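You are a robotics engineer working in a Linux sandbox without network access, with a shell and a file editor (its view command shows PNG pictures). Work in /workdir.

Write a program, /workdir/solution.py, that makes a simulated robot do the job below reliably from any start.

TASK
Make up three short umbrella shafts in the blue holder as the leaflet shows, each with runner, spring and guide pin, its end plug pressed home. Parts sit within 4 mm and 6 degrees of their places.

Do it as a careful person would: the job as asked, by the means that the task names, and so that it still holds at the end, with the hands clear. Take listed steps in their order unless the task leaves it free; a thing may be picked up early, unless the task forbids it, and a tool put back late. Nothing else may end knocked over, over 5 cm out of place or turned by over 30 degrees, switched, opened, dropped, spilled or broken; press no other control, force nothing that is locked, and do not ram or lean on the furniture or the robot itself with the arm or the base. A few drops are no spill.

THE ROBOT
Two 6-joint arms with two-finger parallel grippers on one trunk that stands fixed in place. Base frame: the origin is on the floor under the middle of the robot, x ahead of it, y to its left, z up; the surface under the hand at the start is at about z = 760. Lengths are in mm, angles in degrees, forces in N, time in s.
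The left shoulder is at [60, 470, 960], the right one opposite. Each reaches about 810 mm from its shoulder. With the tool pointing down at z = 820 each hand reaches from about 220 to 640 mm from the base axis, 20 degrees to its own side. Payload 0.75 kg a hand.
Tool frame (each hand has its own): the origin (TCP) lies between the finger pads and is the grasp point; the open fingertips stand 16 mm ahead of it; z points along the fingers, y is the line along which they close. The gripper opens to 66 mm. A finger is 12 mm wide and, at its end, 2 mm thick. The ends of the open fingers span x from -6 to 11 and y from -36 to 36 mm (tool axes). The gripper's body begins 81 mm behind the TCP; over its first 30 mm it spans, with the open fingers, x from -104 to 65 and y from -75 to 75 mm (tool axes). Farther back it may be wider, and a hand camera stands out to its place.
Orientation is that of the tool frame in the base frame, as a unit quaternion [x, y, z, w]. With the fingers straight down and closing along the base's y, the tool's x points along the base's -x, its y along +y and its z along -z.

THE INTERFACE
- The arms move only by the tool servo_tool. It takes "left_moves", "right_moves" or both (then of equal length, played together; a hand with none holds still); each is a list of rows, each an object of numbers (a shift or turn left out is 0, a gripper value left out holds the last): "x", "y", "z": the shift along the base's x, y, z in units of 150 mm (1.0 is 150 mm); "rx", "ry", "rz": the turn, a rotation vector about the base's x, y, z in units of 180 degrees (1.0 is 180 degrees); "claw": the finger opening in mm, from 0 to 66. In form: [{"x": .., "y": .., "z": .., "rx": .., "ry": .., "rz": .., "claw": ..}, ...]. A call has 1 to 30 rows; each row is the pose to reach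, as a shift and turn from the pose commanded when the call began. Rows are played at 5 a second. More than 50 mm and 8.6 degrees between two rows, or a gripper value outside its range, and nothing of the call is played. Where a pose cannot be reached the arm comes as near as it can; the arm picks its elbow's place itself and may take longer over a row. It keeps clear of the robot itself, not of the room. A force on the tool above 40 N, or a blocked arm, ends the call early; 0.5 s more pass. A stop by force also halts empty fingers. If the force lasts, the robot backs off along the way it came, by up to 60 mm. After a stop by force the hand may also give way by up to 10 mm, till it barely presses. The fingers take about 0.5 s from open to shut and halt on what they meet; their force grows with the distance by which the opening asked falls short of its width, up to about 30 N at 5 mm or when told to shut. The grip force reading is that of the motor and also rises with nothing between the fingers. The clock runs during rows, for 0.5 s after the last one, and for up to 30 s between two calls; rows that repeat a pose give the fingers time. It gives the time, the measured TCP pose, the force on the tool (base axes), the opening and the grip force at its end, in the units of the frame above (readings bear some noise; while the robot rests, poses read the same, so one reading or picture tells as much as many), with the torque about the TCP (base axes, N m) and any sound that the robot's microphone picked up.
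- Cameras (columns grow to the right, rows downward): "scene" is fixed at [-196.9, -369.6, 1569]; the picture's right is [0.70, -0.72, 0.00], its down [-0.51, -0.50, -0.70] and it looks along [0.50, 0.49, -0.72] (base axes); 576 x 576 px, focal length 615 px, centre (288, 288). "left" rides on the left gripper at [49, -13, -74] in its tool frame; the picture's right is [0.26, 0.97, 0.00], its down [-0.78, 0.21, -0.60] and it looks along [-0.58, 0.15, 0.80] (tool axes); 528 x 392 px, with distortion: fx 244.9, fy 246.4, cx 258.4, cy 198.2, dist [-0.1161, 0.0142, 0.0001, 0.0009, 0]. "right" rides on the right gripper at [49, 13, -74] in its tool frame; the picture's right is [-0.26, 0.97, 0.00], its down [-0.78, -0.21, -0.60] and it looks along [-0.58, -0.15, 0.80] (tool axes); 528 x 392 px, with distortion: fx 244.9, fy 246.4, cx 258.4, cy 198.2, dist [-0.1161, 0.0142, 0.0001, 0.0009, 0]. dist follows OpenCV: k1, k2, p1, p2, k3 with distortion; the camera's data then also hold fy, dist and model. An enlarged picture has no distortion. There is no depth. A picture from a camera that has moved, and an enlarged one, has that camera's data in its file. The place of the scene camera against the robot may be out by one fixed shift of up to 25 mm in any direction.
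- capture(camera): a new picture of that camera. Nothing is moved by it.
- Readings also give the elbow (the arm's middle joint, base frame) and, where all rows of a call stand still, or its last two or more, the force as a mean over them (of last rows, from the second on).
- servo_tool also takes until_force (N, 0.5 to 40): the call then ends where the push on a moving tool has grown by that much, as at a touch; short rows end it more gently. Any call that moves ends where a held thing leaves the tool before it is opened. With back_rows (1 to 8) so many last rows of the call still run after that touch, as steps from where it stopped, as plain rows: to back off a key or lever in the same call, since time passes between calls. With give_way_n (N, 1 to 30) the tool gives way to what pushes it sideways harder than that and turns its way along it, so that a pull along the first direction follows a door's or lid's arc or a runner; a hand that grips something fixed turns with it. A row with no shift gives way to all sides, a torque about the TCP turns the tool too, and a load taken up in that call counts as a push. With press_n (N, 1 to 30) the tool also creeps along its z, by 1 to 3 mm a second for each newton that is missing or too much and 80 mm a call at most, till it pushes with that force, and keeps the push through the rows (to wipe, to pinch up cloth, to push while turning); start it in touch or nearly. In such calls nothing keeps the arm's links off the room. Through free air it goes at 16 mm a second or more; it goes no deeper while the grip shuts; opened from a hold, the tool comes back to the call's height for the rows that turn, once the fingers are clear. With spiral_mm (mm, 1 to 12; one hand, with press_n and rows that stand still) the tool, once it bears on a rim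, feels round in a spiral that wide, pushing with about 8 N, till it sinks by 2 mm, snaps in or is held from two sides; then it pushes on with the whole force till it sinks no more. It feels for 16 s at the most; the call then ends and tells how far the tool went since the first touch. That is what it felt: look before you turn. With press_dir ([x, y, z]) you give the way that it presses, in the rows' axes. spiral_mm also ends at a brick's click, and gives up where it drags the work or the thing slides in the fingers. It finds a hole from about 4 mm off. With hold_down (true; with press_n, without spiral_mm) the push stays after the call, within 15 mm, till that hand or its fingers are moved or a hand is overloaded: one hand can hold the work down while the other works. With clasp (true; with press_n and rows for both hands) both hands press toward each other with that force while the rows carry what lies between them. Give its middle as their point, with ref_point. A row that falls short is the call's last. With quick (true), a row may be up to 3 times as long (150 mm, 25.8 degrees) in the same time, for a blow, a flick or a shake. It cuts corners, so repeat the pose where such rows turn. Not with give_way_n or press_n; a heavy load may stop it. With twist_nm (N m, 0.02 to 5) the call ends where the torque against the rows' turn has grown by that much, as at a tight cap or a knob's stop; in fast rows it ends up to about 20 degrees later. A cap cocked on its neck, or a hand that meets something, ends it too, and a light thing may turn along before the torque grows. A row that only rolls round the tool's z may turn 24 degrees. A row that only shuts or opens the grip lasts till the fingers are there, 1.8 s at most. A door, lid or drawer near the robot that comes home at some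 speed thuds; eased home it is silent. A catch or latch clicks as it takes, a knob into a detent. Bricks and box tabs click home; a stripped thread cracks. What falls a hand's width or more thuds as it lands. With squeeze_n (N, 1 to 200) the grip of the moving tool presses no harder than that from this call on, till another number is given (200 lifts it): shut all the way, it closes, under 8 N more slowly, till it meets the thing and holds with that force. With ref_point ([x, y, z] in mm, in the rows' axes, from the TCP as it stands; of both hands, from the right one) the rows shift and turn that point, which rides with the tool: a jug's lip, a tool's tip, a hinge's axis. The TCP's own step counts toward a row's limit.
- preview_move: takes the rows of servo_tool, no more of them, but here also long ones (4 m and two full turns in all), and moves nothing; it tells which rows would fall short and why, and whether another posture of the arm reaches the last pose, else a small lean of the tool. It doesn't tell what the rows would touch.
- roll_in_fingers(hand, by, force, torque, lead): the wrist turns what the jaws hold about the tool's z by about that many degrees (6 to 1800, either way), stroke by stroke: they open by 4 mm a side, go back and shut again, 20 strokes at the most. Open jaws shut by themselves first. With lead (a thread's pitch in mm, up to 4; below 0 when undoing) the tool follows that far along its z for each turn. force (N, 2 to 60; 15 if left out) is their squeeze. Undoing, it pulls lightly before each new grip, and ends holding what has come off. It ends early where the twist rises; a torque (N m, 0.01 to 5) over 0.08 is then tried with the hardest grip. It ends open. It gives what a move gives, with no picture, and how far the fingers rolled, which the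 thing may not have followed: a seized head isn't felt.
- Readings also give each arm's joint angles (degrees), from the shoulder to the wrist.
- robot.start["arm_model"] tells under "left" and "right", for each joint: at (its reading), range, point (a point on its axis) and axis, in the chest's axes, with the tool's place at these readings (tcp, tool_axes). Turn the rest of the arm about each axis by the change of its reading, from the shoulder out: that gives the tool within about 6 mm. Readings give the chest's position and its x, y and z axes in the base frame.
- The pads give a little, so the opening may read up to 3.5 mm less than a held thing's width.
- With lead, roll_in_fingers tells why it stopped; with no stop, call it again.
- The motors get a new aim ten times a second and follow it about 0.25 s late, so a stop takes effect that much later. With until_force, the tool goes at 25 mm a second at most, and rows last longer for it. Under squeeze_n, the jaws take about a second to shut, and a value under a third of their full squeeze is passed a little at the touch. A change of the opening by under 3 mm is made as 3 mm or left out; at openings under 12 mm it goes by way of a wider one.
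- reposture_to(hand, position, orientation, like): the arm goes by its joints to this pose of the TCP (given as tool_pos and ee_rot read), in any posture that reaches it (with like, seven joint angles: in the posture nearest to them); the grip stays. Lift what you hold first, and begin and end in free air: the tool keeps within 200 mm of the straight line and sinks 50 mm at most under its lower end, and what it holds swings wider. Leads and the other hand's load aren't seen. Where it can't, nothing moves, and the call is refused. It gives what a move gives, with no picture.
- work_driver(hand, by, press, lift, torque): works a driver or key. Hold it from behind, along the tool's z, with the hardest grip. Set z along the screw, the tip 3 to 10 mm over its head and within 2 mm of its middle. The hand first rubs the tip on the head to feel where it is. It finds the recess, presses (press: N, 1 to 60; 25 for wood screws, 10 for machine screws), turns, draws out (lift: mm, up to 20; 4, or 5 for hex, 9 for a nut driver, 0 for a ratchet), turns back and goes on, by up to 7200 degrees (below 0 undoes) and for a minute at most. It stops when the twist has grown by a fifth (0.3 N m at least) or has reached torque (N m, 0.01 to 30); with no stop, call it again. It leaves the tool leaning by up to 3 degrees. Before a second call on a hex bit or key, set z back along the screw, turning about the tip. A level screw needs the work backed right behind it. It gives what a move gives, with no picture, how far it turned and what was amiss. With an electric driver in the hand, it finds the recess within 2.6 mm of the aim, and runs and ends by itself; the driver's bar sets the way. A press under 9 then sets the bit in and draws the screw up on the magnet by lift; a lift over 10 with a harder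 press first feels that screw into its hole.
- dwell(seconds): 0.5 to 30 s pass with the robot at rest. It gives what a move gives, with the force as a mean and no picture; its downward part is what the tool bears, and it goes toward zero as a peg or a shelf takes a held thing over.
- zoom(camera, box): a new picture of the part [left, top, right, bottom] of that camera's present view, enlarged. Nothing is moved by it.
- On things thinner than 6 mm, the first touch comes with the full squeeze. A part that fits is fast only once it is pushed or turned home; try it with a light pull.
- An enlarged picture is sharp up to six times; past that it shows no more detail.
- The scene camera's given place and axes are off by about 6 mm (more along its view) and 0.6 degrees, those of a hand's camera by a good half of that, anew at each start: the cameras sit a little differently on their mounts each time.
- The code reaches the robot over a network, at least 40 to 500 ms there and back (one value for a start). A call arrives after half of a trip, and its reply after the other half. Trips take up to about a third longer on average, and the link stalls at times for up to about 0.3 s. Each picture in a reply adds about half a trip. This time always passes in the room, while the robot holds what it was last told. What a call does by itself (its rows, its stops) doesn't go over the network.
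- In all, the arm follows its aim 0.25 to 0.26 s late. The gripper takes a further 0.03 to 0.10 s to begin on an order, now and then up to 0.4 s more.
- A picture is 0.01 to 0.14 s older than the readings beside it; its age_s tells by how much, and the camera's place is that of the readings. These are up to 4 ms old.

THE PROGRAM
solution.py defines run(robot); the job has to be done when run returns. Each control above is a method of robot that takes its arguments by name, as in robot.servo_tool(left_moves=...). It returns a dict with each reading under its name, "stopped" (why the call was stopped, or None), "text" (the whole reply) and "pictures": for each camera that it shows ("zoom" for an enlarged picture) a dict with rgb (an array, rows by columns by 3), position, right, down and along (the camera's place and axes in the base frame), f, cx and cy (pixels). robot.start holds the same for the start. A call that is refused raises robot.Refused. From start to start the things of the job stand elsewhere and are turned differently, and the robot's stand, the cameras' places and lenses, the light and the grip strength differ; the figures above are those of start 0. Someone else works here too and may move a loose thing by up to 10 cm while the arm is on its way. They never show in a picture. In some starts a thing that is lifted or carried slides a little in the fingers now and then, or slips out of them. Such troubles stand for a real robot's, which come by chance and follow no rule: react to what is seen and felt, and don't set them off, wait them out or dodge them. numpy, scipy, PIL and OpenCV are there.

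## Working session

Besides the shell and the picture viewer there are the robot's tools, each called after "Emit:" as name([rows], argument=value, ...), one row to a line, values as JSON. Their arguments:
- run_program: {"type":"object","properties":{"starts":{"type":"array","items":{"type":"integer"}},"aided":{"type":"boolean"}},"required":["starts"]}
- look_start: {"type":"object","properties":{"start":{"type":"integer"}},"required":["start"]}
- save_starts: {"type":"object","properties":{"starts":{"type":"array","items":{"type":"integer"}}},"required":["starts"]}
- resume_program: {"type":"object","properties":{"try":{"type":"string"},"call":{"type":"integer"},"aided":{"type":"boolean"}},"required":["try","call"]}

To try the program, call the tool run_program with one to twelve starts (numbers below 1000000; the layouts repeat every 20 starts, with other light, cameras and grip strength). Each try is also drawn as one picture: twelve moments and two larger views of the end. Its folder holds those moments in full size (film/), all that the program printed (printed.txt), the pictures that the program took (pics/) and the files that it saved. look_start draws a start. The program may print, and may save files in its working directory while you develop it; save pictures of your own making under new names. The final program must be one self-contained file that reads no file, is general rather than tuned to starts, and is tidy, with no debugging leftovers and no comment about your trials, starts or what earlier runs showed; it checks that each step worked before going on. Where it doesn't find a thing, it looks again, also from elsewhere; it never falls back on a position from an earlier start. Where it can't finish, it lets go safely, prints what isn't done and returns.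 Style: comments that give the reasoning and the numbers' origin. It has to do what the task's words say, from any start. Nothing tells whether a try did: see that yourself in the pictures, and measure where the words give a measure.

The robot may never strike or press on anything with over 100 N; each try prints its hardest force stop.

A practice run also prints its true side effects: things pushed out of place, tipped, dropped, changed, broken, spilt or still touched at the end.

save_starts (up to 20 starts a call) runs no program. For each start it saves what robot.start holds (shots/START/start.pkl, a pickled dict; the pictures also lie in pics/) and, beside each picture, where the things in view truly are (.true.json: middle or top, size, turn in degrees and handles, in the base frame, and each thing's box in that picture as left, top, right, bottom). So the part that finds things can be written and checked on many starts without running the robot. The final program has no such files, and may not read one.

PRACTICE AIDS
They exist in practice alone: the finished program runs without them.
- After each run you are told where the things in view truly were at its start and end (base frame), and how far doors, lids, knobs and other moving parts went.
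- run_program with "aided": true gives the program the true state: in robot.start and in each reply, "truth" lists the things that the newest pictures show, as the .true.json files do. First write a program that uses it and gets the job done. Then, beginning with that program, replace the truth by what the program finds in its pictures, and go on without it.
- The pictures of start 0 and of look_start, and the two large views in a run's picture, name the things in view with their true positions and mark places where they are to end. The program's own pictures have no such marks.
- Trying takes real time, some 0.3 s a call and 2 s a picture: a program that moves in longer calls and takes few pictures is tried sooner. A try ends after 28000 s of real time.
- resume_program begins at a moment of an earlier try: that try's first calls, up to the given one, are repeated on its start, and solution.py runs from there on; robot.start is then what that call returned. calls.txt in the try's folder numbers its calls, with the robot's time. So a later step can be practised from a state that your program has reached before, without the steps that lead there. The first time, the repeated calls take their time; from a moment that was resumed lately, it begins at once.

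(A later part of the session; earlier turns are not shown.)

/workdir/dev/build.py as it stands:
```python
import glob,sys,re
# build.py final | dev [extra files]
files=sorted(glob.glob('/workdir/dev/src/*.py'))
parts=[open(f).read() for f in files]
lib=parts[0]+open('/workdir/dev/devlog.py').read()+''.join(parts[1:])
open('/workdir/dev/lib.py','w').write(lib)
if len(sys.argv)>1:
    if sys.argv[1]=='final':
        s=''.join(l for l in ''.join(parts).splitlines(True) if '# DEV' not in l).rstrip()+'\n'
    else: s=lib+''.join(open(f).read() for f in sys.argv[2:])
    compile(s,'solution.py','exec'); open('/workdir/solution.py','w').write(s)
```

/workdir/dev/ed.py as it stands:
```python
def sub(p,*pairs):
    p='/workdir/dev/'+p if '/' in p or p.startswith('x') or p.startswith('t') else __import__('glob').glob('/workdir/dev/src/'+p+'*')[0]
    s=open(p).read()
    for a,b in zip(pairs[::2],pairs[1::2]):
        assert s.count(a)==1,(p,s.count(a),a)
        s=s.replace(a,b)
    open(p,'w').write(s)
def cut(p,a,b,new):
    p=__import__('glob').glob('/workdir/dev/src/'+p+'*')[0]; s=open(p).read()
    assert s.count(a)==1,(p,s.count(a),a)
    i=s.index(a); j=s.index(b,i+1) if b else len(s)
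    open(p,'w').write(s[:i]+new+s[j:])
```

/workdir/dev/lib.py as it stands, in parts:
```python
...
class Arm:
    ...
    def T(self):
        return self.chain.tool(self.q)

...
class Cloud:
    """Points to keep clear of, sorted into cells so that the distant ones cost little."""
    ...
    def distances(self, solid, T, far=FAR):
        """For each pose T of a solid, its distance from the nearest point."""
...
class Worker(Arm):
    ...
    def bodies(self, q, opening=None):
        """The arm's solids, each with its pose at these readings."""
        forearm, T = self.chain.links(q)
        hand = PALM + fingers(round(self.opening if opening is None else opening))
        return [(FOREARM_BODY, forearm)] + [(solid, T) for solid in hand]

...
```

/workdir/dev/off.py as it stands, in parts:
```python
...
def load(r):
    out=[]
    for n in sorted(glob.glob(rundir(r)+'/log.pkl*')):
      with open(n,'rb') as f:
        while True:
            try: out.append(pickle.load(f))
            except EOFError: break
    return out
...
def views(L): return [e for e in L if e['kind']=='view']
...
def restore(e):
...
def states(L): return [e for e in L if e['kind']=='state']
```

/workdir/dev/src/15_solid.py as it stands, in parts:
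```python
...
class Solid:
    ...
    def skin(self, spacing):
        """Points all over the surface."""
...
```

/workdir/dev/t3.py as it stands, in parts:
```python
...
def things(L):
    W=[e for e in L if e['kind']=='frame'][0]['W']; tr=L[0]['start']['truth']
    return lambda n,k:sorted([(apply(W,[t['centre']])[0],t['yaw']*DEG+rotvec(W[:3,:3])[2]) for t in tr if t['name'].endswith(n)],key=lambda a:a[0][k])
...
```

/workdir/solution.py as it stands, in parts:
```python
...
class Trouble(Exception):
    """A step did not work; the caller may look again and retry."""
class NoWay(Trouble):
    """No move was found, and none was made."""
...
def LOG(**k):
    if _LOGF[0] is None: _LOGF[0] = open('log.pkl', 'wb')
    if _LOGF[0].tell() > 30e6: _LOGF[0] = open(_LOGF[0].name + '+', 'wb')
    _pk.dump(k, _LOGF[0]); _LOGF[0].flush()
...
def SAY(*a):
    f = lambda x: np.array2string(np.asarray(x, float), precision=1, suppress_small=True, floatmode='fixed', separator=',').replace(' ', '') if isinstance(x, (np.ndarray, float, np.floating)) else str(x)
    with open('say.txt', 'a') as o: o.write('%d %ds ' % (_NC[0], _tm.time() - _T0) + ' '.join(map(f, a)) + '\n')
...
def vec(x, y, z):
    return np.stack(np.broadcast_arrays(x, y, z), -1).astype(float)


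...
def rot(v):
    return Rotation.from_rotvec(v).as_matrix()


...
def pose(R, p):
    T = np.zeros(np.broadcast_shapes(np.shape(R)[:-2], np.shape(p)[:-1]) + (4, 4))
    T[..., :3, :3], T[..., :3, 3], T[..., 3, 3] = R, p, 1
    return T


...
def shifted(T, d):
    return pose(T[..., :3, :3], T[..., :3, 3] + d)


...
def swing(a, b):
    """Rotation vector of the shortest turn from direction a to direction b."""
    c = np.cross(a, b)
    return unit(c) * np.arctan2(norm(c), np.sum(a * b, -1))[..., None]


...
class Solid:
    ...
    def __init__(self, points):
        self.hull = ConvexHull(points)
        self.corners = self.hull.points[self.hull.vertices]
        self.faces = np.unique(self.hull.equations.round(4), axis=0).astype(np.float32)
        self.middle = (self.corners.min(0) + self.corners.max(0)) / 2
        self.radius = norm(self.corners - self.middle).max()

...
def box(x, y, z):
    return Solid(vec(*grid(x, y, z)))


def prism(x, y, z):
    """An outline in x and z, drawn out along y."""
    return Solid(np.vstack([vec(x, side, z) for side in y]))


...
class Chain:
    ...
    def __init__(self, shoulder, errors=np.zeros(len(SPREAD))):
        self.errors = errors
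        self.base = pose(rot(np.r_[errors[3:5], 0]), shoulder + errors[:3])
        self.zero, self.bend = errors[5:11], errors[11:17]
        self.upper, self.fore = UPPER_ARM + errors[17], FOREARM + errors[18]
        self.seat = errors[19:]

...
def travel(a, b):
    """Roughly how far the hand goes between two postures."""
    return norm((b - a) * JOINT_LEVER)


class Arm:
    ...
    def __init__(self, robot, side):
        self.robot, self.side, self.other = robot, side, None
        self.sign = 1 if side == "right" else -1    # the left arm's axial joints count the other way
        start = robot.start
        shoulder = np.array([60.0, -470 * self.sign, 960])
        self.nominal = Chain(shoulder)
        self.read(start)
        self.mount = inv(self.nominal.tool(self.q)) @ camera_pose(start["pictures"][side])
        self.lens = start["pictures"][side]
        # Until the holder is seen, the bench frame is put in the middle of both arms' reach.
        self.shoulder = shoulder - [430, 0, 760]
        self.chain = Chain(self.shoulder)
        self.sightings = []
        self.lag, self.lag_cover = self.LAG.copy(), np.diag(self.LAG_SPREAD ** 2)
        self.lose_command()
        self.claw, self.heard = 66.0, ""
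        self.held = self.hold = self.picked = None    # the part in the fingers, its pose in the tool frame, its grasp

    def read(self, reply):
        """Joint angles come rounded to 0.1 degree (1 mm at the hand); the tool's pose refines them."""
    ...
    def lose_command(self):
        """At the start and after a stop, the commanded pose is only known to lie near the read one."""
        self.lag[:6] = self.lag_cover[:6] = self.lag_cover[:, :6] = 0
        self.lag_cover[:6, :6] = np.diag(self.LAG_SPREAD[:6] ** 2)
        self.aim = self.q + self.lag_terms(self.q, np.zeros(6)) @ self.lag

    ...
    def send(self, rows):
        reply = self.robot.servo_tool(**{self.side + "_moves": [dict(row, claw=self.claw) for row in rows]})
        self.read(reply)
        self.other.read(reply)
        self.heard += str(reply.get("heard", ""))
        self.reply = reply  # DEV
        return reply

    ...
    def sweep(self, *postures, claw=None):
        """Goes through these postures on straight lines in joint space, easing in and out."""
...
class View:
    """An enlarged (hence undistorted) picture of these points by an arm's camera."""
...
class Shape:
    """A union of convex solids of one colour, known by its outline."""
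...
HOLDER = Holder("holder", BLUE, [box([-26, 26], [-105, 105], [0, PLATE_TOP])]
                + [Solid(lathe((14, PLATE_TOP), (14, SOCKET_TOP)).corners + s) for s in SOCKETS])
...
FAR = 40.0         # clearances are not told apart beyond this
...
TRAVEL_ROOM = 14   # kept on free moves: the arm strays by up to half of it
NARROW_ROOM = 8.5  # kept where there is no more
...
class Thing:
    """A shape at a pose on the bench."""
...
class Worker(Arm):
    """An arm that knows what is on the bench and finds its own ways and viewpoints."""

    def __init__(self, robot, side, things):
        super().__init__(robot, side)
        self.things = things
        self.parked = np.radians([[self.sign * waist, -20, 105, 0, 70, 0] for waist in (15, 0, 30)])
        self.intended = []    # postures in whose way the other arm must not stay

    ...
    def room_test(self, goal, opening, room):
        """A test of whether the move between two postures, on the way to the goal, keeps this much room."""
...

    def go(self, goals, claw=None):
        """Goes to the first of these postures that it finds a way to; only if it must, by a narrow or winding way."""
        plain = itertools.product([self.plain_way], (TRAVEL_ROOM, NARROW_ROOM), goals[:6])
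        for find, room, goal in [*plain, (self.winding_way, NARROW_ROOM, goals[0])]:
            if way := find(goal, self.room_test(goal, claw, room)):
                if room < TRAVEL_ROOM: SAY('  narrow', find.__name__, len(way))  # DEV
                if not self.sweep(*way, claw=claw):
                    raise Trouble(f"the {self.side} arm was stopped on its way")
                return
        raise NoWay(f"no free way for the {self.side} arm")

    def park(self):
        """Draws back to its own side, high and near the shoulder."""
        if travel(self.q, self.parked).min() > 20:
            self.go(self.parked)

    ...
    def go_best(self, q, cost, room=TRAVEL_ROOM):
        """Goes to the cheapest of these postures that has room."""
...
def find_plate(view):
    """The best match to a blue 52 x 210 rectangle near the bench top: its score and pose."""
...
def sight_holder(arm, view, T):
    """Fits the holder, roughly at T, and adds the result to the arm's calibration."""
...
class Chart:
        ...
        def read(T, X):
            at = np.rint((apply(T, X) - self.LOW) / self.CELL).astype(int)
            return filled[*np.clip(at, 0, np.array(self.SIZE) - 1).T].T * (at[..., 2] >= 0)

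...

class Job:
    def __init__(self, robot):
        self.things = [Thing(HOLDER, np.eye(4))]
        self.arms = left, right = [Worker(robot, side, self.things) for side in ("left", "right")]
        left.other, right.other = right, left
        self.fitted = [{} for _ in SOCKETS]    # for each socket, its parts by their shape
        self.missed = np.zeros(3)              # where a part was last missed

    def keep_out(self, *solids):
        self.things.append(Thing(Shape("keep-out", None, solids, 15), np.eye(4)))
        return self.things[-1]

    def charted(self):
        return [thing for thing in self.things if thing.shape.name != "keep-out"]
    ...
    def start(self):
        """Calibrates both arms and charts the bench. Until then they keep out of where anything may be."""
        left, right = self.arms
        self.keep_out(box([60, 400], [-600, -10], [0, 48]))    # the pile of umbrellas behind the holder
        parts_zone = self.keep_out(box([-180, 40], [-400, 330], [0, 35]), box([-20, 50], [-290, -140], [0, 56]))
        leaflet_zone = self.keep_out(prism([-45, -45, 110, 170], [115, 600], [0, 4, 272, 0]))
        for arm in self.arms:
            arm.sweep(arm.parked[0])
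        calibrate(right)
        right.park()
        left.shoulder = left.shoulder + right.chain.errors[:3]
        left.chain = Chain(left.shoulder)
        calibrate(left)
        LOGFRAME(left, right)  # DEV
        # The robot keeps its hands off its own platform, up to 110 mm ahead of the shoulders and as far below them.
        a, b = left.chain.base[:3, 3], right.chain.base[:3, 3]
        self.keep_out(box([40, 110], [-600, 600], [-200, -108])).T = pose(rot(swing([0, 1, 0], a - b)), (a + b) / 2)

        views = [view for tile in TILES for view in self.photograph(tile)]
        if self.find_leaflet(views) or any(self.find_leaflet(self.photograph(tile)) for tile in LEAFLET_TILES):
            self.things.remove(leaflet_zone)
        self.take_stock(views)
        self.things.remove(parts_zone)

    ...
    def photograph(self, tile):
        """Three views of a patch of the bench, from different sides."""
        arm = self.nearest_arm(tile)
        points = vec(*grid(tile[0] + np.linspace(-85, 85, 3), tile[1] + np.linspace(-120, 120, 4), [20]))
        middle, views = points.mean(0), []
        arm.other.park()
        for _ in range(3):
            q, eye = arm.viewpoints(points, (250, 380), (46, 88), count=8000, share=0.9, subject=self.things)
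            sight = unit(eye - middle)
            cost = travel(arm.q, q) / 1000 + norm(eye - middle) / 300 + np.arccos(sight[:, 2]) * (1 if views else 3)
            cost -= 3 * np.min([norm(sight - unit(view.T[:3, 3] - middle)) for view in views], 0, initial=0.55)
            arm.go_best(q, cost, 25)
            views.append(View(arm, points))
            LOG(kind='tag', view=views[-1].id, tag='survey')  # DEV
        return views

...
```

```bash
cd /workdir/dev; cat > t30.py <<'E'
from off import *
L=load('27_61')
for e in L:
    if e['kind']=='move' and 801<=e['call']<=819:
        print(e['call'],e['side'],np.degrees(e['start']),'->',np.degrees(e['path'][-1]),'got',np.degrees(e['q']), e['reply'][e['side']+'_tool_pos'], e['T'][:3,2], e['T'][:3,0], e['reply'][e['side']+'_force'])
        if 'reach' in e['reply']['text']: print(e['reply']['text'][:900])
S=[s for s in states(L) if s['call']>=804][0]
job=restore(S); a=job.arms[0]
for t in job.things: print(t.shape.name,t.middle)
for e in L:
    if e['kind']=='move' and e['call'] in (803,804,809,810,816,817,818):
        q=e['q']; 
        print(e['call'],[[round(float(Cloud([t.skin()]).distances(s,T[None])[0]),1) for s,T in a.bodies(q,28)] for t in job.things if t.shape.name=='keep-out'])
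E
python3 t30.py; cat src/15_solid.py | sed -n 50,90p
```

```text
802 left [-43.92  21.18 114.58 -44.3   32.37  50.89] -> [-74.18  47.5   77.46  49.04  75.02  57.57] got [-66.99  30.79  86.45  41.97  72.53  60.  ] [357.0, 96.5, 896.5] [ 0.51  0.31 -0.8 ] [0.6  0.53 0.59] [-3.2, 7.8, -0.1]
804 left [-43.92  21.18 114.58 -44.3   32.37  50.89] -> [-74.18  47.5   77.46  49.04  75.02  57.57] got [-73.96  46.89  78.11  48.92  74.79  57.37] [331.1, 52.9, 815.7] [ 0.61  0.37 -0.71] [0.62 0.34 0.71] [-2.5, 8.2, 1.3]
805 left [-73.96  46.89  78.11  48.92  74.79  57.37] -> [-65.15  38.81  75.16  15.52  71.25  39.31] got [-65.28  39.48  74.59  15.4   71.68  39.37] [312.0, 42.9, 838.8] [ 0.14  0.17 -0.98] [0.29 0.94 0.2 ] [0.6, -0.4, -0.5]
807 left [-65.28  39.48  74.59  15.4   71.68  39.37] -> [-66.94  54.14  47.34  15.92  90.48 139.92] got [-66.94  53.92  47.89  16.27  89.78 139.85] [320.1, 1.8, 839.3] [ 0.12  0.27 -0.96] [ 0.9  -0.45 -0.01] [4.3, -9.0, 0.3]
810 left [-66.94  53.92  47.89  16.27  89.78 139.85] -> [-74.56  48.19  76.77  49.68  76.39  57.07] got [-73.9   48.69  75.85  48.78  77.09  62.31] [332.6, 53.5, 812.3] [ 0.6   0.4  -0.69] [0.64 0.27 0.72] [3.5, -10.6, -5.6]
811 left [-73.9   48.69  75.85  48.78  77.09  62.31] -> [-69.78  40.73  74.21  20.05  74.85  78.27] got [-69.99  39.89  74.52  20.12  74.77  77.88] [288.0, 37.7, 841.6] [ 0.21  0.23 -0.95] [0.85 0.43 0.29] [1.1, -3.0, -0.1]
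813 left [-69.99  39.89  74.52  20.12  74.77  77.88] -> [-47.21  20.32 116.64 -52.73  28.05  86.88] got [-47.46  20.31 116.25 -52.11  27.79  85.59] [307.6, 91.5, 835.3] [ 0.01 -0.57 -0.82] [-0.09  0.82 -0.57] [0.6, -0.3, -1.6]
815 left [-47.46  20.31 116.25 -52.11  27.79  85.59] -> [-74.19  47.18  78.45  50.18  74.39  55.79] got [-74.11  47.19  78.41  50.19  74.55  55.6 ] [332.5, 52.7, 814.4] [ 0.62  0.37 -0.69] [0.6  0.35 0.72] [-0.5, 3.3, 2.6]
816 left [-47.46  20.31 116.25 -52.11  27.79  85.59] -> [-74.19  47.18  78.45  50.18  74.39  55.79] got [-74.12  47.23  78.42  50.26  74.49  55.7 ] [332.6, 52.5, 814.1] [ 0.62  0.37 -0.69] [0.6  0.35 0.72] [-0.8, 3.2, -1.5]
818 left [-74.12  47.23  78.42  50.26  74.49  55.7 ] -> [-74.34  50.53  77.92  51.15  72.91  53.24] got [-74.22  50.33  77.91  51.26  72.81  53.19] [332.9, 51.4, 789.7] [ 0.63  0.36 -0.69] [0.59 0.35 0.73] [0.6, -3.1, -2.3]
819 left [-74.22  50.33  77.91  51.26  72.81  53.19] -> [-74.34  51.55  77.68  51.33  72.39  52.63] got [-74.25  51.14  77.84  51.6   72.07  52.07] [333.0, 50.6, 782.7] [ 0.63  0.36 -0.69] [0.59 0.36 0.73] [-1.3, 3.5, 1.0]
holder [ 0.  0. 18.]
keep-out [ 0.  0. 24.]
keep-out [-358.04  -29.12  149.26]
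leaflet [-14.95 146.04 136.05]
rest [-106.87  236.78   11.  ]
end plug [-73.94  35.95   9.  ]
block [  16.48 -201.8    12.  ]
rest [ -99.33 -256.37   11.  ]
block [-141.06   -0.36    8.  ]
shaft [  0. -70.  83.]
shaft [ 0.  0. 83.]
shaft [ 0. 70. 83.]
runner [  0. -70.  72.]
runner [ 0.  0. 72.]
runner [ 0. 70. 72.]
end plug [  0.  -70.  160.3]
end plug [  0.    0.  160.3]
804 [[40.0, 40.0, 40.0, 40.0, 40.0, 40.0, 40.0], [40.0, 37.7, 40.0, 14.6, 40.0, 40.0, 40.0]]
810 [[40.0, 40.0, 40.0, 40.0, 40.0, 40.0, 40.0], [40.0, 40.0, 40.0, 11.0, 40.0, 40.0, 40.0]]
816 [[40.0, 40.0, 40.0, 40.0, 40.0, 40.0, 40.0], [40.0, 33.8, 40.0, 15.8, 40.0, 40.0, 40.0]]
818 [[40.0, 40.0, 40.0, 40.0, 40.0, 40.0, 40.0], [30.5, 34.6, 40.0, 8.3, 31.5, 40.0, 40.0]]

def box(x, y, z):
    return Solid(vec(*grid(x, y, z)))


def prism(x, y, z):
    """An outline in x and z, drawn out along y."""
    return Solid(np.vstack([vec(x, side, z) for side in y]))


def lathe(*profile, sides=24):
    """A solid round the z axis through these (radius, z)."""
    return Solid(np.vstack([circle(r, sides) + z * UP for r, z in profile]))


# The hand in the tool frame, and the forearm from the wrist's centre, as the
# other hand's camera shows them. A finger's y counts outward from its pad.
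FINGER = np.vstack([vec(*grid([-1.8, 8.7], [0, 2], [16.5])), vec(*grid([-28, 28], [0, 23], [-44])),
                    vec(*grid([-30, 30], [0, 23], [-52])), vec(*grid([-22, 22], [2, 23], [-74]))])
PALM = [box([-26, 26], [-76, 76], [-102, -70]),                           # the fingers' rail
        prism([20, 55, 67, 52, 20], [-25, 25], [-76, -67, -82, -93, -90]),    # the camera
        prism([-20, -93, -110, -70, -20], [-27, 27], [-115, -93, -124, -142, -138]),    # the bracket opposite
        lathe((44, -102), (44, -225), sides=8)]     # the wrist
FOREARM_BODY = box([-32, 32], [-36, 36], [-320, 25])


@functools.cache
def fingers(opening):
    return [Solid((FINGER + [0, opening / 2, 0]) * [1, s, 1]) for s in (-1, 1)]


def behind_fingers(X, eye, opening):
    return np.any([finger.crossed(X, eye) for finger in fingers(round(opening))], 0)
```

```bash
cd /workdir/dev; cat ed.py; grep -h -o "the arm would meet[^;]*" /workdir/runs/*/printed.txt | sort | uniq -c; grep -l "STOP" /workdir/runs/*/printed.txt; grep -h "STOP" /workdir/runs/0[12]*/printed.txt | cut -c1-220 | head -20
```

```text
def sub(p,*pairs):
    p='/workdir/dev/'+p if '/' in p or p.startswith('x') or p.startswith('t') else __import__('glob').glob('/workdir/dev/src/'+p+'*')[0]
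    s=open(p).read()
    for a,b in zip(pairs[::2],pairs[1::2]):
        assert s.count(a)==1,(p,s.count(a),a)
        s=s.replace(a,b)
    open(p,'w').write(s)
def cut(p,a,b,new):
    p=__import__('glob').glob('/workdir/dev/src/'+p+'*')[0]; s=open(p).read()
    assert s.count(a)==1,(p,s.count(a),a)
    i=s.index(a); j=s.index(b,i+1) if b else len(s)
    open(p,'w').write(s[:i]+new+s[j:])
      5 the arm would meet the robot's body
/workdir/runs/004_start0/printed.txt
/workdir/runs/006_start0/printed.txt
/workdir/runs/016_start27/printed.txt
/workdir/runs/020_start26/printed.txt
/workdir/runs/027_start61/printed.txt
STOP None ["left hand out of reach, approached as far as the arm can: row 24 (row 24: the arm would meet the robot's body; short by 3.0 mm and 1.0 degrees)"]
STOP stopped in row 10 (left hand): the held thing left the tool; the commanded pose is now the measured one []
STOP None ["left hand out of reach, approached as far as the arm can: row 5 (row 5: the arm would meet the robot's body; short by 3.0 mm and 0.0 degrees)"]
STOP None ["left hand out of reach, approached as far as the arm can: row 19 (row 19: the arm would meet the robot's body; short by 4.0 mm and 3.0 degrees)"]
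```

```bash
cd /workdir/dev; cat src/00_head.py src/45_calib.py src/50_chart.py src/30_view.py
```

```text
"""Makes up three short umbrella shafts in the blue holder, in the leaflet's order."""
import collections
import contextlib
import functools
import itertools

import cv2
import numpy as np
from scipy.linalg import block_diag
from scipy.optimize import least_squares
from scipy.spatial import ConvexHull
from scipy.spatial.transform import Rotation

DEG = np.pi / 180
UP = np.array([0.0, 0.0, 1.0])
RNG = np.random.default_rng(0)


class Trouble(Exception):
    """A step did not work; the caller may look again and retry."""


class NoWay(Trouble):
    """No move was found, and none was made."""


class Slipped(Trouble):
    """The fingers have lost their part."""


class Hopeless(Trouble):
    """All that could be tried has been tried."""


# ------------------------------------------------------------- calibration
# The bench frame is the holder's. The joint readings are off by degrees, but
# steadily so: a few looks at the holder from different postures measure that.

def find_plate(view):
    """The best match to a blue 52 x 210 rectangle near the bench top: its score and pose."""
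    patch = vec(np.arange(-90, 91, 2.0)[:, None], np.arange(-130, 131, 2.0), 0)
    matches = []
    for height in np.arange(-36, 37, 12):
        X = vec(np.arange(-220, 221, 2.0)[:, None], np.arange(-330, 331, 2.0), height)
        top = X + PLATE_TOP * UP
        blue = sample(view.classes[..., BLUE].copy(), view.project(top)) * view.frames(top)
        for yaw in np.arange(-20, 21, 2) * DEG:
            outside = (np.abs(patch @ turn(2, yaw))[..., :2] - [26, 105]).max(-1)
            plate, border = outside < 0, (outside > 3) & (outside < 16)
            score = cv2.filter2D(blue, -1, plate / plate.sum() - border / border.sum(),
                                 borderType=cv2.BORDER_CONSTANT)
            matches.append((score.max(), pose(turn(2, yaw), X.reshape(-1, 3)[score.argmax()])))
    return max(matches, key=lambda match: match[0])


def sight_holder(arm, view, T):
    """Fits the holder, roughly at T, and adds the result to the arm's calibration."""
    # Its distance is the least certain, so the fit starts from three.
    sight = unit(T[:3, 3] - view.T[:3, 3])
    fit = max((fit_shape(HOLDER, shifted(T, sight * d), [7, 7, 10, 4 * DEG, 4 * DEG, 2 * DEG], [view],
                         reaches=(8, 6, 3, 2, 1, 0.6)) for d in (-10, 0, 10)), key=lambda fit: fit.share)
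    LOG(kind='holder', view=view.id, T=fit.T, info=fit.info, share=fit.share)  # DEV
    if fit.share < 0.62:
        return False
    cover = np.linalg.inv(fit.info) + np.diag([0.06] * 3 + [0.04 * DEG] * 3) ** 2    # plus the readings' noise
    arm.sightings.append((view.q, inv(view.T) @ fit.T, np.linalg.cholesky(np.linalg.inv(cover)).T))
    misfit = arm.calibrate()
    LOG(kind='calib', side=arm.side, misfit=misfit, errors=arm.chain.errors, shoulder=arm.shoulder)  # DEV
    if misfit.max() > 9:
        del arm.sightings[misfit.argmax()]
        arm.calibrate()
    return True


def find_holder(arm):
    """Looks about until the whole holder is in one picture."""
    places = itertools.cycle(vec([0, 60, 0, 0, -60], [30, 30, -130, 160, 0], 0))
    for _ in range(10):
        view = View(arm)
        score, T = find_plate(view)
        # A plate that runs on behind a finger could be taken for one a socket further along.
        if score > 0.5 and view.shows(apply(T, HOLDER.marks)).all() and sight_holder(arm, view, T):
            return
        marks = HOLDER.marks * [1.6, 1.25, 1] + (T[:3, 3] if score > 0.2 else next(places))
        q, _ = arm.viewpoints(marks, (280, 380), (55, 88), subject=arm.things)
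        arm.go_best(q, travel(arm.q, q), room=FAR - 1)
    raise Trouble("the blue holder was not found")


def calibrate(arm):
    find_holder(arm)
    tried = [arm.q]
    for _ in range(16):
        if len(arm.sightings) >= 9:
            return
        # Until four sightings are in, the hand may be centimetres off, so it stays high.
        sure = len(arm.sightings) >= 4
        distance, elevation = ((130, 280), (33, 88)) if sure else ((240, 320), (52, 88))
        q, eye = arm.viewpoints(HOLDER.marks * (1 if sure else 1.15), distance, elevation, count=8000,
                                subject=arm.things)
        # Choose the posture whose sighting would tell most about the errors.
        scale = np.hstack([np.tile(norm(eye)[:, None] / 1000, 3), np.full((len(q), 3), 0.1 * DEG)])
        seen = inv(arm.chain.tool(q) @ arm.camera)
        varied = [Chain(arm.shoulder, arm.chain.errors + e) for e in np.diag(Chain.SPREAD) * 1e-3]
        J = np.stack([gap(c.tool(q) @ nudged(arm.mount, c.seat) @ seen, np.eye(4)) / scale / 1e-3 for c in varied], 2)
        gain = np.linalg.slogdet(np.eye(6) + J @ np.linalg.inv(arm.knowledge) @ np.swapaxes(J, 1, 2))[1]
        fresh = ramp(norm(q[:, None] - np.array(tried)).min(1), 0, 50 * DEG)
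        arm.go_best(q, travel(arm.q, q) / 400 - gain * fresh, room=25 if sure else FAR - 1)
        tried.append(arm.q)
        view = View(arm, HOLDER.marks * (1.1 if sure else 1.5))
        sight_holder(arm, view, np.eye(4) if sure else find_plate(view)[1])
    raise Trouble(f"the {arm.side} arm's sightings of the holder do not agree")


# ----------------------------------------------------------- finding things
NEUTRAL, SOOTY, BRIGHT, WIRY, WOODEN = range(5)
# Each part's look in a chart, and the tilts (degrees from upright) in which it can come to rest.
LOOKS = {SHAFT: (SOOTY, [90]), RUNNER: (SOOTY, [0, 0, 84, 180]), PLUG: (BRIGHT, [0, 90, 90, 180]),
         PIN: (BRIGHT, [0, 90]), SPRING: (WIRY, [90])}
LEAST_MATCH = 0.3    # of 1; shadows and the grain of the wood match a shape about this well


def chart_colours(view):
    """How much each pixel has each look, with brightness and hue judged against the bench's."""
    light, neutral = view.rgb.mean(-1), view.classes[..., BLACK]
    warm = 1 - np.maximum(neutral, view.classes[..., BLUE])
    bench = warm >= warm.mean()
    light = light / np.median(light[bench])
    r, g, b = np.moveaxis(cv2.GaussianBlur(view.rgb, (0, 0), 1.5), -1, 0)
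    yellow = (g - b) / np.maximum(r - b + 3, 1)

    def soft(image):    # over about a third of a spring's pitch
        return cv2.GaussianBlur(image, (0, 0), 1.3 * view.f / view.T[2, 3])

    return np.dstack([neutral, neutral * ramp(light, 1.1, 0.85), neutral * ramp(light, 0.75, 1.0),
                      ramp(soft(np.abs(soft(view.tone) - view.tone).mean(-1)), 2, 6) * ramp(soft(neutral), 0, 0.3),
                      warm * ramp(yellow - np.percentile(yellow[bench], 35), 0.06, 0.16)]).astype(np.float32)


class Chart:
    """Space above the bench in 2 mm cells, and how well all views agree that a cell is filled
    with something of each look. Glare moves from view to view and so drops out."""
    CELL, LOW, SIZE = 2.0, np.array([-230.0, -440, 1]), (200, 440, 33)

    def __init__(self, views):
        total = np.zeros(self.SIZE[::-1] + (6,), np.float32)
        for view in views:
            eye = view.T[:3, 3]
            u, v = (np.arange(2, n, 4.0) for n in view.size)
            rays = unit(vec(u - view.centre[0], v[:, None] - view.centre[1], view.f)) @ view.T[:3, :3].T
            ground = eye + rays * eye[2] / np.maximum(-rays[..., 2:], 0.1)
            clear = view.shows(ground) & (rays[..., 2] < -0.45)
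            clear = cv2.resize(cv2.erode(clear.astype(np.float32), None), tuple(view.size))[..., None]
            doubts = np.dstack([(1 - chart_colours(view)) ** 2 * clear, clear])
            K = np.array([[view.f, 0, view.centre[0]], [0, view.f, view.centre[1]], [0, 0, 1]]) @ view.T[:3, :3].T
            for level in range(self.SIZE[2]):
                H = K @ np.c_[np.eye(3)[:, :2] * self.CELL, self.LOW + level * self.CELL * UP - eye]
                total[level] += cv2.warpPerspective(doubts, H, self.SIZE[:2],
                                                    flags=cv2.INTER_LINEAR | cv2.WARP_INVERSE_MAP)
        doubt, count = total.T[:5], total.T[5]
        self.filled = np.where(count > 1.5, 1 - np.sqrt(doubt / np.maximum(count, 1)), -1)    # -1 is unseen

    def drop_wide_patches(self):
        """Whatever is neutral over 44 mm (the floor, the pile of umbrellas) is no part."""
        disc = cv2.getStructuringElement(cv2.MORPH_ELLIPSE, (23, 23))
        neutral = np.ascontiguousarray(np.abs(self.filled[NEUTRAL]) > 0.4, np.uint8)
        self.filled[:, cv2.morphologyEx(neutral, cv2.MORPH_OPEN, disc) > 0] = -1

    def erase(self, thing, margin):
        """Empties the cells that a known thing accounts for."""
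        corners = (apply(thing.T, thing.shape.corners) - self.LOW) / self.CELL
        low, high = np.clip([corners.min(0) - margin, corners.max(0) + margin + 1], 0, self.SIZE).astype(int)
        cells = np.stack(grid(*map(np.arange, low, high)))
        self.filled[:, *cells[:, thing.away(self.LOW + cells.T * self.CELL) < margin]] = 0

    def best_match(self, shape, look, tilts=None):
        """The score (up to 1) and pose at which a shape's inside is fullest and the shell around it
        emptiest: the best of many random poses, bred on. With no tilts it stands on the bench."""
        filled, (inside, shell) = self.filled[look], template(shape)
        cells = np.argwhere((filled > 0.6) & (cv2.blur(np.abs(filled), (21, 21)) < (0.65 if tilts else 0.9)))
        if not len(cells):
            return 0.0, np.eye(4)

        def read(T, X):
            at = np.rint((apply(T, X) - self.LOW) / self.CELL).astype(int)
            return filled[*np.clip(at, 0, np.array(self.SIZE) - 1).T].T * (at[..., 2] >= 0)

        def score(T):
            around = read(T, shell)
            afloat = ramp(apply(T, shape.corners)[..., 2].min(1), 22, 34)    # no rack is higher than 24
            return np.maximum(read(T, inside), 0).mean(1) - np.where(around < 0, 0.7, around).mean(1) - afloat

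        n, middle = 5000, inside.mean(0)
        back, reach = pose(np.eye(3), -middle), norm(inside - middle).max()
        yaw = RNG.uniform(-1, 1, n) * (0.25 if shape is LEAFLET else np.pi)    # the leaflet faces the robot
        R = turn(2, yaw) @ turn(1, RNG.choice(tilts or [0], n) * DEG)
        T = pose(R, self.LOW + RNG.choice(cells, n) * self.CELL) @ pose(np.eye(3), middle - RNG.choice(inside, n))
        free = np.array([1, 1, 1, 1 / reach, 1 / reach, 1 / reach])
        if not tilts:
            T[:, 2, 3], free[2:5] = middle[2], 0
        for width in np.geomspace(8, 0.6, 16):
            T = T[np.argsort(-score(T @ back))[:30]]
            changes = RNG.standard_normal((300, 6)) * (RNG.random((300, 6)) < 0.5) * free * width
            T = np.concatenate([T, np.repeat(T, 10, 0) @ nudged(np.eye(4), changes)])
        scores = score(T @ back)
        return scores.max(), T[scores.argmax()] @ back


@functools.cache
def template(shape):
    """Points inside a shape, and points in a shell around it."""
    if shape is LEAFLET:    # along the two sides of its foot that meet at the near corner
        s, depth = np.linspace(0, 1, 60), RNG.uniform(1, 7, 60)
        return [np.vstack([vec(d, 200 * s, 1), vec(120 * s, d, 1)]) for d in (depth, -depth)]
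    X = RNG.uniform(shape.corners[0] - 7, shape.corners[-1] + 7, (60000, 3))
    X = X[(RNG.random(len(X)) < 0.3) | (X[:, 2] < 8) | (X[:, 2] > shape.length - 8)]    # the ends tell most
    away = shape.away(X)
    return X[away < -0.5][:120], X[(away > 2) & (away < 7)][:160]


def levelled(T):
    """A part's pose, turned about its own axis till its y is level: a shaft lies flat side up."""
    axis = T[:3, 2]
    return pose(facing(np.arctan2(axis[1], axis[0]), -np.arcsin(axis[2].clip(-1, 1))), T[:3, 3])


def end_for_end(shape):
    return pose(turn(1, np.pi), shape.length * UP)


def fit_part(shape, starts, views, others, slides=(0,)):
    """The best fit of a part from these poses; it may also be the other way round, or slid along its axis."""
    def fitted(T):
        return fit_shape(shape, T, [3, 3, 3] + [min(0.3, 8 / shape.length)] * 3, views, others)

    first = max(map(fitted, starts), key=lambda fit: fit.support)
    ways = [first.T] + ([] if shape is SPRING else [first.T @ end_for_end(shape)])
    if shape is PLUG:    # its head alone looks much the same either way up
        ways.append(shifted(ways[1], 7 * first.T[:3, 2]))
    # Clutter beyond a long part's end lends it a little support, so a slide has to earn more than that.
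    fits = [(first, 0)] + [(fitted(shifted(way, way[:3, 2] * s)), abs(s)) for way in ways for s in slides]
    return max(fits, key=lambda each: each[0].support - 0.7 * each[1])[0]


def stands_apart(part, others):
    """Edges of the holder or of a known part can pass for one more part, but that would then be inside them."""
    return all(thing.away(part.middle) > part.shape.radius / 2 for thing in others if thing.shape in (HOLDER, *LOOKS))


def find_parts(chart, views, shape, count, others):
    """The parts of one kind that a chart and the edges in its views bear out best, at most `count`."""
    found, kept = [], chart.filled.copy()
    for _ in range(count + 2):
        score, T = chart.best_match(shape, *LOOKS[shape])
        if score < LEAST_MATCH:
            break
        chart.erase(Thing(shape, T), 4)
        fit = fit_part(shape, [levelled(T)], [view for view in views if view.shows(T[None, :3, 3])[0]], others)
        part, share = Thing(shape, levelled(fit.T)), fit.share
        chart.erase(part, 5)
        part.merit = (float(score), share)  # DEV
        new = stands_apart(part, others) and all(norm(part.middle - other.middle) > 12 for _, other in found)
        if new and share > (0.15 if shape is SPRING else 0.22):
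            found.append((2 * score + share, part))
    chart.filled = kept
    LOG(kind='found', name=shape.name, found=[(p.merit, p.T) for _, p in found])  # DEV
    return [part for _, part in sorted(found, key=lambda f: -f[0])[:count]]


def rack_under(parts):
    """The rack in which like parts sit side by side; the surest part comes first."""
    middles = np.array([part.middle for part in parts if norm(part.middle - parts[0].middle) < 100])
    row = np.linalg.svd(middles - middles.mean(0))[2][0] if parts[0].shape is PIN else parts[0].T[:3, 1]
    return Thing(RACKS[parts[0].shape], pose(turn(2, np.arctan2(row[1], row[0])), middles.mean(0) * [1, 1, 0]))


# ---------------------------------------------------------------- pictures

def camera_pose(picture):
    axes = np.array([picture["right"], picture["down"], picture["along"]]).T
    return pose(Rotation.from_matrix(axes).as_matrix(), picture["position"])


def lens_pixels(lens, X):
    """Where camera-frame points fall in a hand camera's plain (distorted) picture."""
    v = X[..., :2] / np.maximum(X[..., 2:], 1)
    r2 = np.minimum(np.sum(v * v, -1, keepdims=True), 4)
    v = v * (1 + lens["dist"][0] * r2 + lens["dist"][1] * r2 * r2)
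    return v * [lens["f"], lens["fy"]] + [lens["cx"], lens["cy"]]


def sample(image, u):
    flat = u.reshape(-1, u.shape[-2], 2).astype(np.float32)
    parts = [cv2.remap(image, flat[i:i + 30000], None, cv2.INTER_LINEAR, borderMode=cv2.BORDER_REPLICATE)
             for i in range(0, len(flat), 30000)]
    return np.concatenate(parts).reshape(u.shape[:-1] + image.shape[2:])


BLUE, DARK, BLACK, PALE, HOLE, ANY = range(6)


def warmth_of(rgb):
    return (rgb[..., 0] - rgb[..., 2]) / (rgb[..., 0] + rgb[..., 2] + 30)


def colour_classes(rgb):
    """How much (0 to 1) each pixel looks like each class. The bench and the racks
    are warm, the holder is cold, and all parts are neutral; black parts also shine."""
    warmth, light = warmth_of(rgb), rgb.max(-1)
    neutral = ramp(warmth, 0.2, 0.1) * ramp(warmth, -0.3, -0.18)
    return np.stack([ramp(warmth, -0.1, -0.25),
                     ramp(light, 110, 60) * ramp(np.abs(warmth), 0.45, 0.3),
                     np.maximum(neutral, ramp(light, 48, 30)),
                     neutral * ramp(light, 35, 65)], -1).astype(np.float32)


class View:
    """An enlarged (hence undistorted) picture of these points by an arm's camera."""

    def __init__(self, arm, points=None):
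        self.arm, self.q, self.opening = arm, arm.q, arm.opening
        self.place()
        size = np.array(arm.lens["rgb"].shape[1::-1], float)
        u = np.clip([0 * size, size] if points is None else lens_pixels(arm.lens, apply(inv(self.T), points)), 0, size)
        half = size / 2 * np.clip((np.ptp(u, axis=0) / size).max(), 1 / 6, 1)
        middle = np.clip((u.min(0) + u.max(0)) / 2, half, size - half)
        box = np.r_[middle - half, middle + half].round(1).tolist()
        self.load(arm.robot.zoom(camera=arm.side, box=box)["pictures"]["zoom"])
        LOGVIEW(self)  # DEV

    def place(self):
        """Takes the camera's pose from the arm's present calibration."""
        self.tool = self.arm.chain.tool(self.q)
        self.T = self.tool @ self.arm.camera

    def load(self, picture):
        self.picture = picture  # DEV
        self.f, self.centre = picture["f"], np.array([picture["cx"], picture["cy"]]) - 0.5
        self.size = np.array(picture["rgb"].shape[1::-1])
        self.rgb = cv2.GaussianBlur(picture["rgb"].astype(np.float32), (0, 0), 0.8)
        self.tone = 16 * np.sqrt(self.rgb + 8)    # evens out contrast between dark and bright parts
        self.classes = colour_classes(self.rgb)

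    def project(self, X):
        v = (X - self.T[:3, 3]) @ self.T[:3, :3]
        return v[..., :2] / np.maximum(v[..., 2:], 1) * self.f + self.centre

    def scale(self, point):
        """Pixels per mm at this point."""
        return self.f / max((point - self.T[:3, 3]) @ self.T[:3, 2], 1)

    def frames(self, X):
        u = self.project(X)
        return np.all((u > 3) & (u < self.size - 4), -1)

    def shows(self, X):
        """Which points are in the picture and not behind the hand's own fingers."""
        local = (X - self.tool[:3, 3]) @ self.tool[:3, :3]
        return self.frames(X) & ~behind_fingers(local, self.arm.camera[:3, 3], self.opening)
```

```bash
cd /workdir/dev; python3 - <<'E'
from ed import *
sub('20','''        self.claw, self.heard = 66.0, ""
''','''        self.claw, self.heard, self.objection = 66.0, "", ""
''','''            self.lose_command()
            self.send([{}] * 4)''','''            self.objection = reply["text"]
            self.lose_command()
            self.send([{}] * 4)''')
cut('40','    def go(self, goals','    def park(self)','''    def way_to(self, goals, claw):
        """A way to the first of these postures that has one; only if it must be, a narrow or winding way."""
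        plain = itertools.product([self.plain_way], (TRAVEL_ROOM, NARROW_ROOM), goals[:6])
        for find, room, goal in [*plain, (self.winding_way, NARROW_ROOM, goals[0])]:
            if way := find(goal, self.room_test(goal, claw, room)):
                if room < TRAVEL_ROOM: SAY('  narrow', find.__name__, len(way))  # DEV
                return way
        raise NoWay(f"no free way for the {self.side} arm")

    def go(self, goals, claw=None):
        for _ in range(3):
            if self.sweep(*self.way_to(goals, claw), claw=claw):
                return
            if "robot's body" not in self.objection:
                break
            # The robot's own guard goes by uncalibrated readings, so it may want a wider berth than is truly needed.
            self.platform.T = shifted(self.platform.T, vec(2, 0, 2))
        raise Trouble(f"the {self.side} arm was stopped on its way")

''')
sub('40','''    def __init__(self, robot, side, things):
        super().__init__(robot, side)
        self.things = things
''','''    def __init__(self, robot, side, things, platform):
        super().__init__(robot, side)
        self.things, self.platform = things, platform
''')
sub('70','''        self.arms = left, right = [Worker(robot, side, self.things) for side in ("left", "right")]
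''','''        # The robot keeps its hands off its own platform, up to 110 mm ahead of the shoulders and as far below them.
        self.platform = keep_out(box([40, 110], [-600, 600], [-200, -108]))
        self.arms = left, right = [Worker(robot, side, self.things, self.platform) for side in ("left", "right")]
''','''    def keep_out(self, *solids):
        self.things.append(Thing(Shape("keep-out", None, solids, 15), np.eye(4)))
        return self.things[-1]

''','','''class Job:
''','''def keep_out(*solids):
    return Thing(Shape("keep-out", None, solids, 15), np.eye(4))


class Job:
''','''        self.keep_out(box([60, 400], [-600, -10], [0, 48]))    # the pile of umbrellas behind the holder
        parts_zone = self.keep_out(box([-180, 40], [-400, 330], [0, 35]), box([-20, 50], [-290, -140], [0, 56]))
        leaflet_zone = self.keep_out(prism([-45, -45, 110, 170], [115, 600], [0, 4, 272, 0]))
''','''        pile = keep_out(box([60, 400], [-600, -10], [0, 48]))    # of umbrellas, behind the holder
        parts_zone = keep_out(box([-180, 40], [-400, 330], [0, 35]), box([-20, 50], [-290, -140], [0, 56]))
        leaflet_zone = keep_out(prism([-45, -45, 110, 170], [115, 600], [0, 4, 272, 0]))
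        self.things += [pile, parts_zone, leaflet_zone]
''','''        # The robot keeps its hands off its own platform, up to 110 mm ahead of the shoulders and as far below them.
        a, b = left.chain.base[:3, 3], right.chain.base[:3, 3]
        self.keep_out(box([40, 110], [-600, 600], [-200, -108])).T = pose(rot(swing([0, 1, 0], a - b)), (a + b) / 2)
''','''        a, b = left.chain.base[:3, 3], right.chain.base[:3, 3]
        self.platform.T = pose(rot(swing([0, 1, 0], a - b)), (a + b) / 2)
        self.things.append(self.platform)
''','''            arm.go_best(q, cost, 25)
            views.append(View(arm, points))
            LOG(kind='tag', view=views[-1].id, tag='survey')  # DEV
''','''            with contextlib.suppress(Trouble):    # whatever is missed for want of this view is searched for later
                arm.go_best(q, cost, 25)
                views.append(View(arm, points))
                LOG(kind='tag', view=views[-1].id, tag='survey')  # DEV
''')
sub('45','''        arm.go_best(q, travel(arm.q, q) / 400 - gain * fresh, room=25 if sure else FAR - 1)
        tried.append(arm.q)
        view = View(arm, HOLDER.marks * (1.1 if sure else 1.5))
        sight_holder(arm, view, np.eye(4) if sure else find_plate(view)[1])
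''','''        with contextlib.suppress(Trouble):    # another posture will do as well
            arm.go_best(q, travel(arm.q, q) / 400 - gain * fresh, room=25 if sure else FAR - 1)
            tried.append(arm.q)
            view = View(arm, HOLDER.marks * (1.1 if sure else 1.5))
            sight_holder(arm, view, np.eye(4) if sure else find_plate(view)[1])
''')
E
python3 build.py dev; python3 -c "import ast;ast.parse(open('/workdir/solution.py').read())"; grep -n "keep_out" src/*.py; sed -n '/spring 2/,/guide pin/p' /workdir/runs/027_start70/say.txt | cut -c1-180
```

```text
src/70_job.py:9:def keep_out(*solids):
src/70_job.py:17:        self.platform = keep_out(box([40, 110], [-600, 600], [-200, -108]))
src/70_job.py:33:        pile = keep_out(box([60, 400], [-600, -10], [0, 48]))    # of umbrellas, behind the holder
src/70_job.py:34:        parts_zone = keep_out(box([-180, 40], [-400, 330], [0, 35]), box([-20, 50], [-290, -140], [0, 56]))
src/70_job.py:35:        leaflet_zone = keep_out(prism([-45, -45, 110, 170], [115, 600], [0, 4, 272, 0]))
517 1271s present spring 2 [-121.2,-218.0,17.2] [0.1,-1.0,0.0] 1.0 left
532 1307s    v162 50/84 68/52 moved [11.9,3.9,-13.9] [-0.6,0.3] mouth [0.8,-0.1] off [11.9,3.0] 4.7
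535 1313s    v164 74/78 62/7 UNSURE
538 1316s    v166 74/75 66/6 UNSURE
541 1320s    v168 72/76 62/8 UNSURE
549 1341s    v170 40/74 74/13 UNSURE
555 1361s    v172 47/71 65/64 moved [-13.6,-2.4,14.6] [0.3,-0.5] mouth [0.1,0.1] off [-13.8,2.6] 32.6
558 1367s    v174 59/68 87/60 moved [-0.2,0.3,-1.4] [0.2,0.3] mouth [-0.2,-0.7] off [0.1,2.3] 4.4
562 1372s    settled [-0.3,0.3] 2.3 aim [0.0,0.0]
563 1374s    poked [-0.8,1.3] -5.5
565 1376s    v176 60/67 72/63 moved [0.1,-0.4,-0.0] [0.1,-0.8] mouth [-0.5,0.2] off [-0.4,0.5] -5.7
566 1378s    slid [0.1,-0.1] -15.2 [2.7,-5.0,-0.9]
567 1380s    led [-0.4,0.1] -25.2 [2.2,-1.4,0.4]
568 1383s    led [-0.7,0.3] -40.7 [0.9,0.1,-1.3]
569 1385s    led [-0.7,0.6] -49.6 [2.3,-2.6,-0.3]
573 1390s    rest v178 15/22 0.19 -12.2 -107.1
579 1409s present guide pin 0 [-16.8,-169.7,30.8] [-0.0,0.0,1.0] 0.0 right
```

```bash
cd /workdir/dev; cat sv.py; python3 sv.py 27_70 162-165
```

```text
# sv.py run ids... : montage of views with the fitted outlines ; options: k=scale n=cols raw
from off import *
L=load(sys.argv[1]); opt=dict(a.split('=') for a in sys.argv[2:] if '=' in a); ids=[]
for a in sys.argv[2:]:
    if '=' in a: continue
    ids+=list(range(int(a.split('-')[0]),int(a.split('-')[-1])+1))
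V={e['id']:e for e in views(L)}; ims=[]; S={s.name:s for s in SHAPES}
for i in ids:
    v=mkview(V[i]); im=canvas(v,float(opt.get('k',.75)),float(opt.get('g',.7)))
    if 'raw' not in opt:
      for e in L:
        if e['kind']=='fit' and i in e['views'] and e['name'] in S: outline(im,v,S[e['name']],e['T'],(255,0,255) if e['what']=='target' else (0,255,0))
    ims.append(im)
mont(ims,int(opt.get('n',4)))
```

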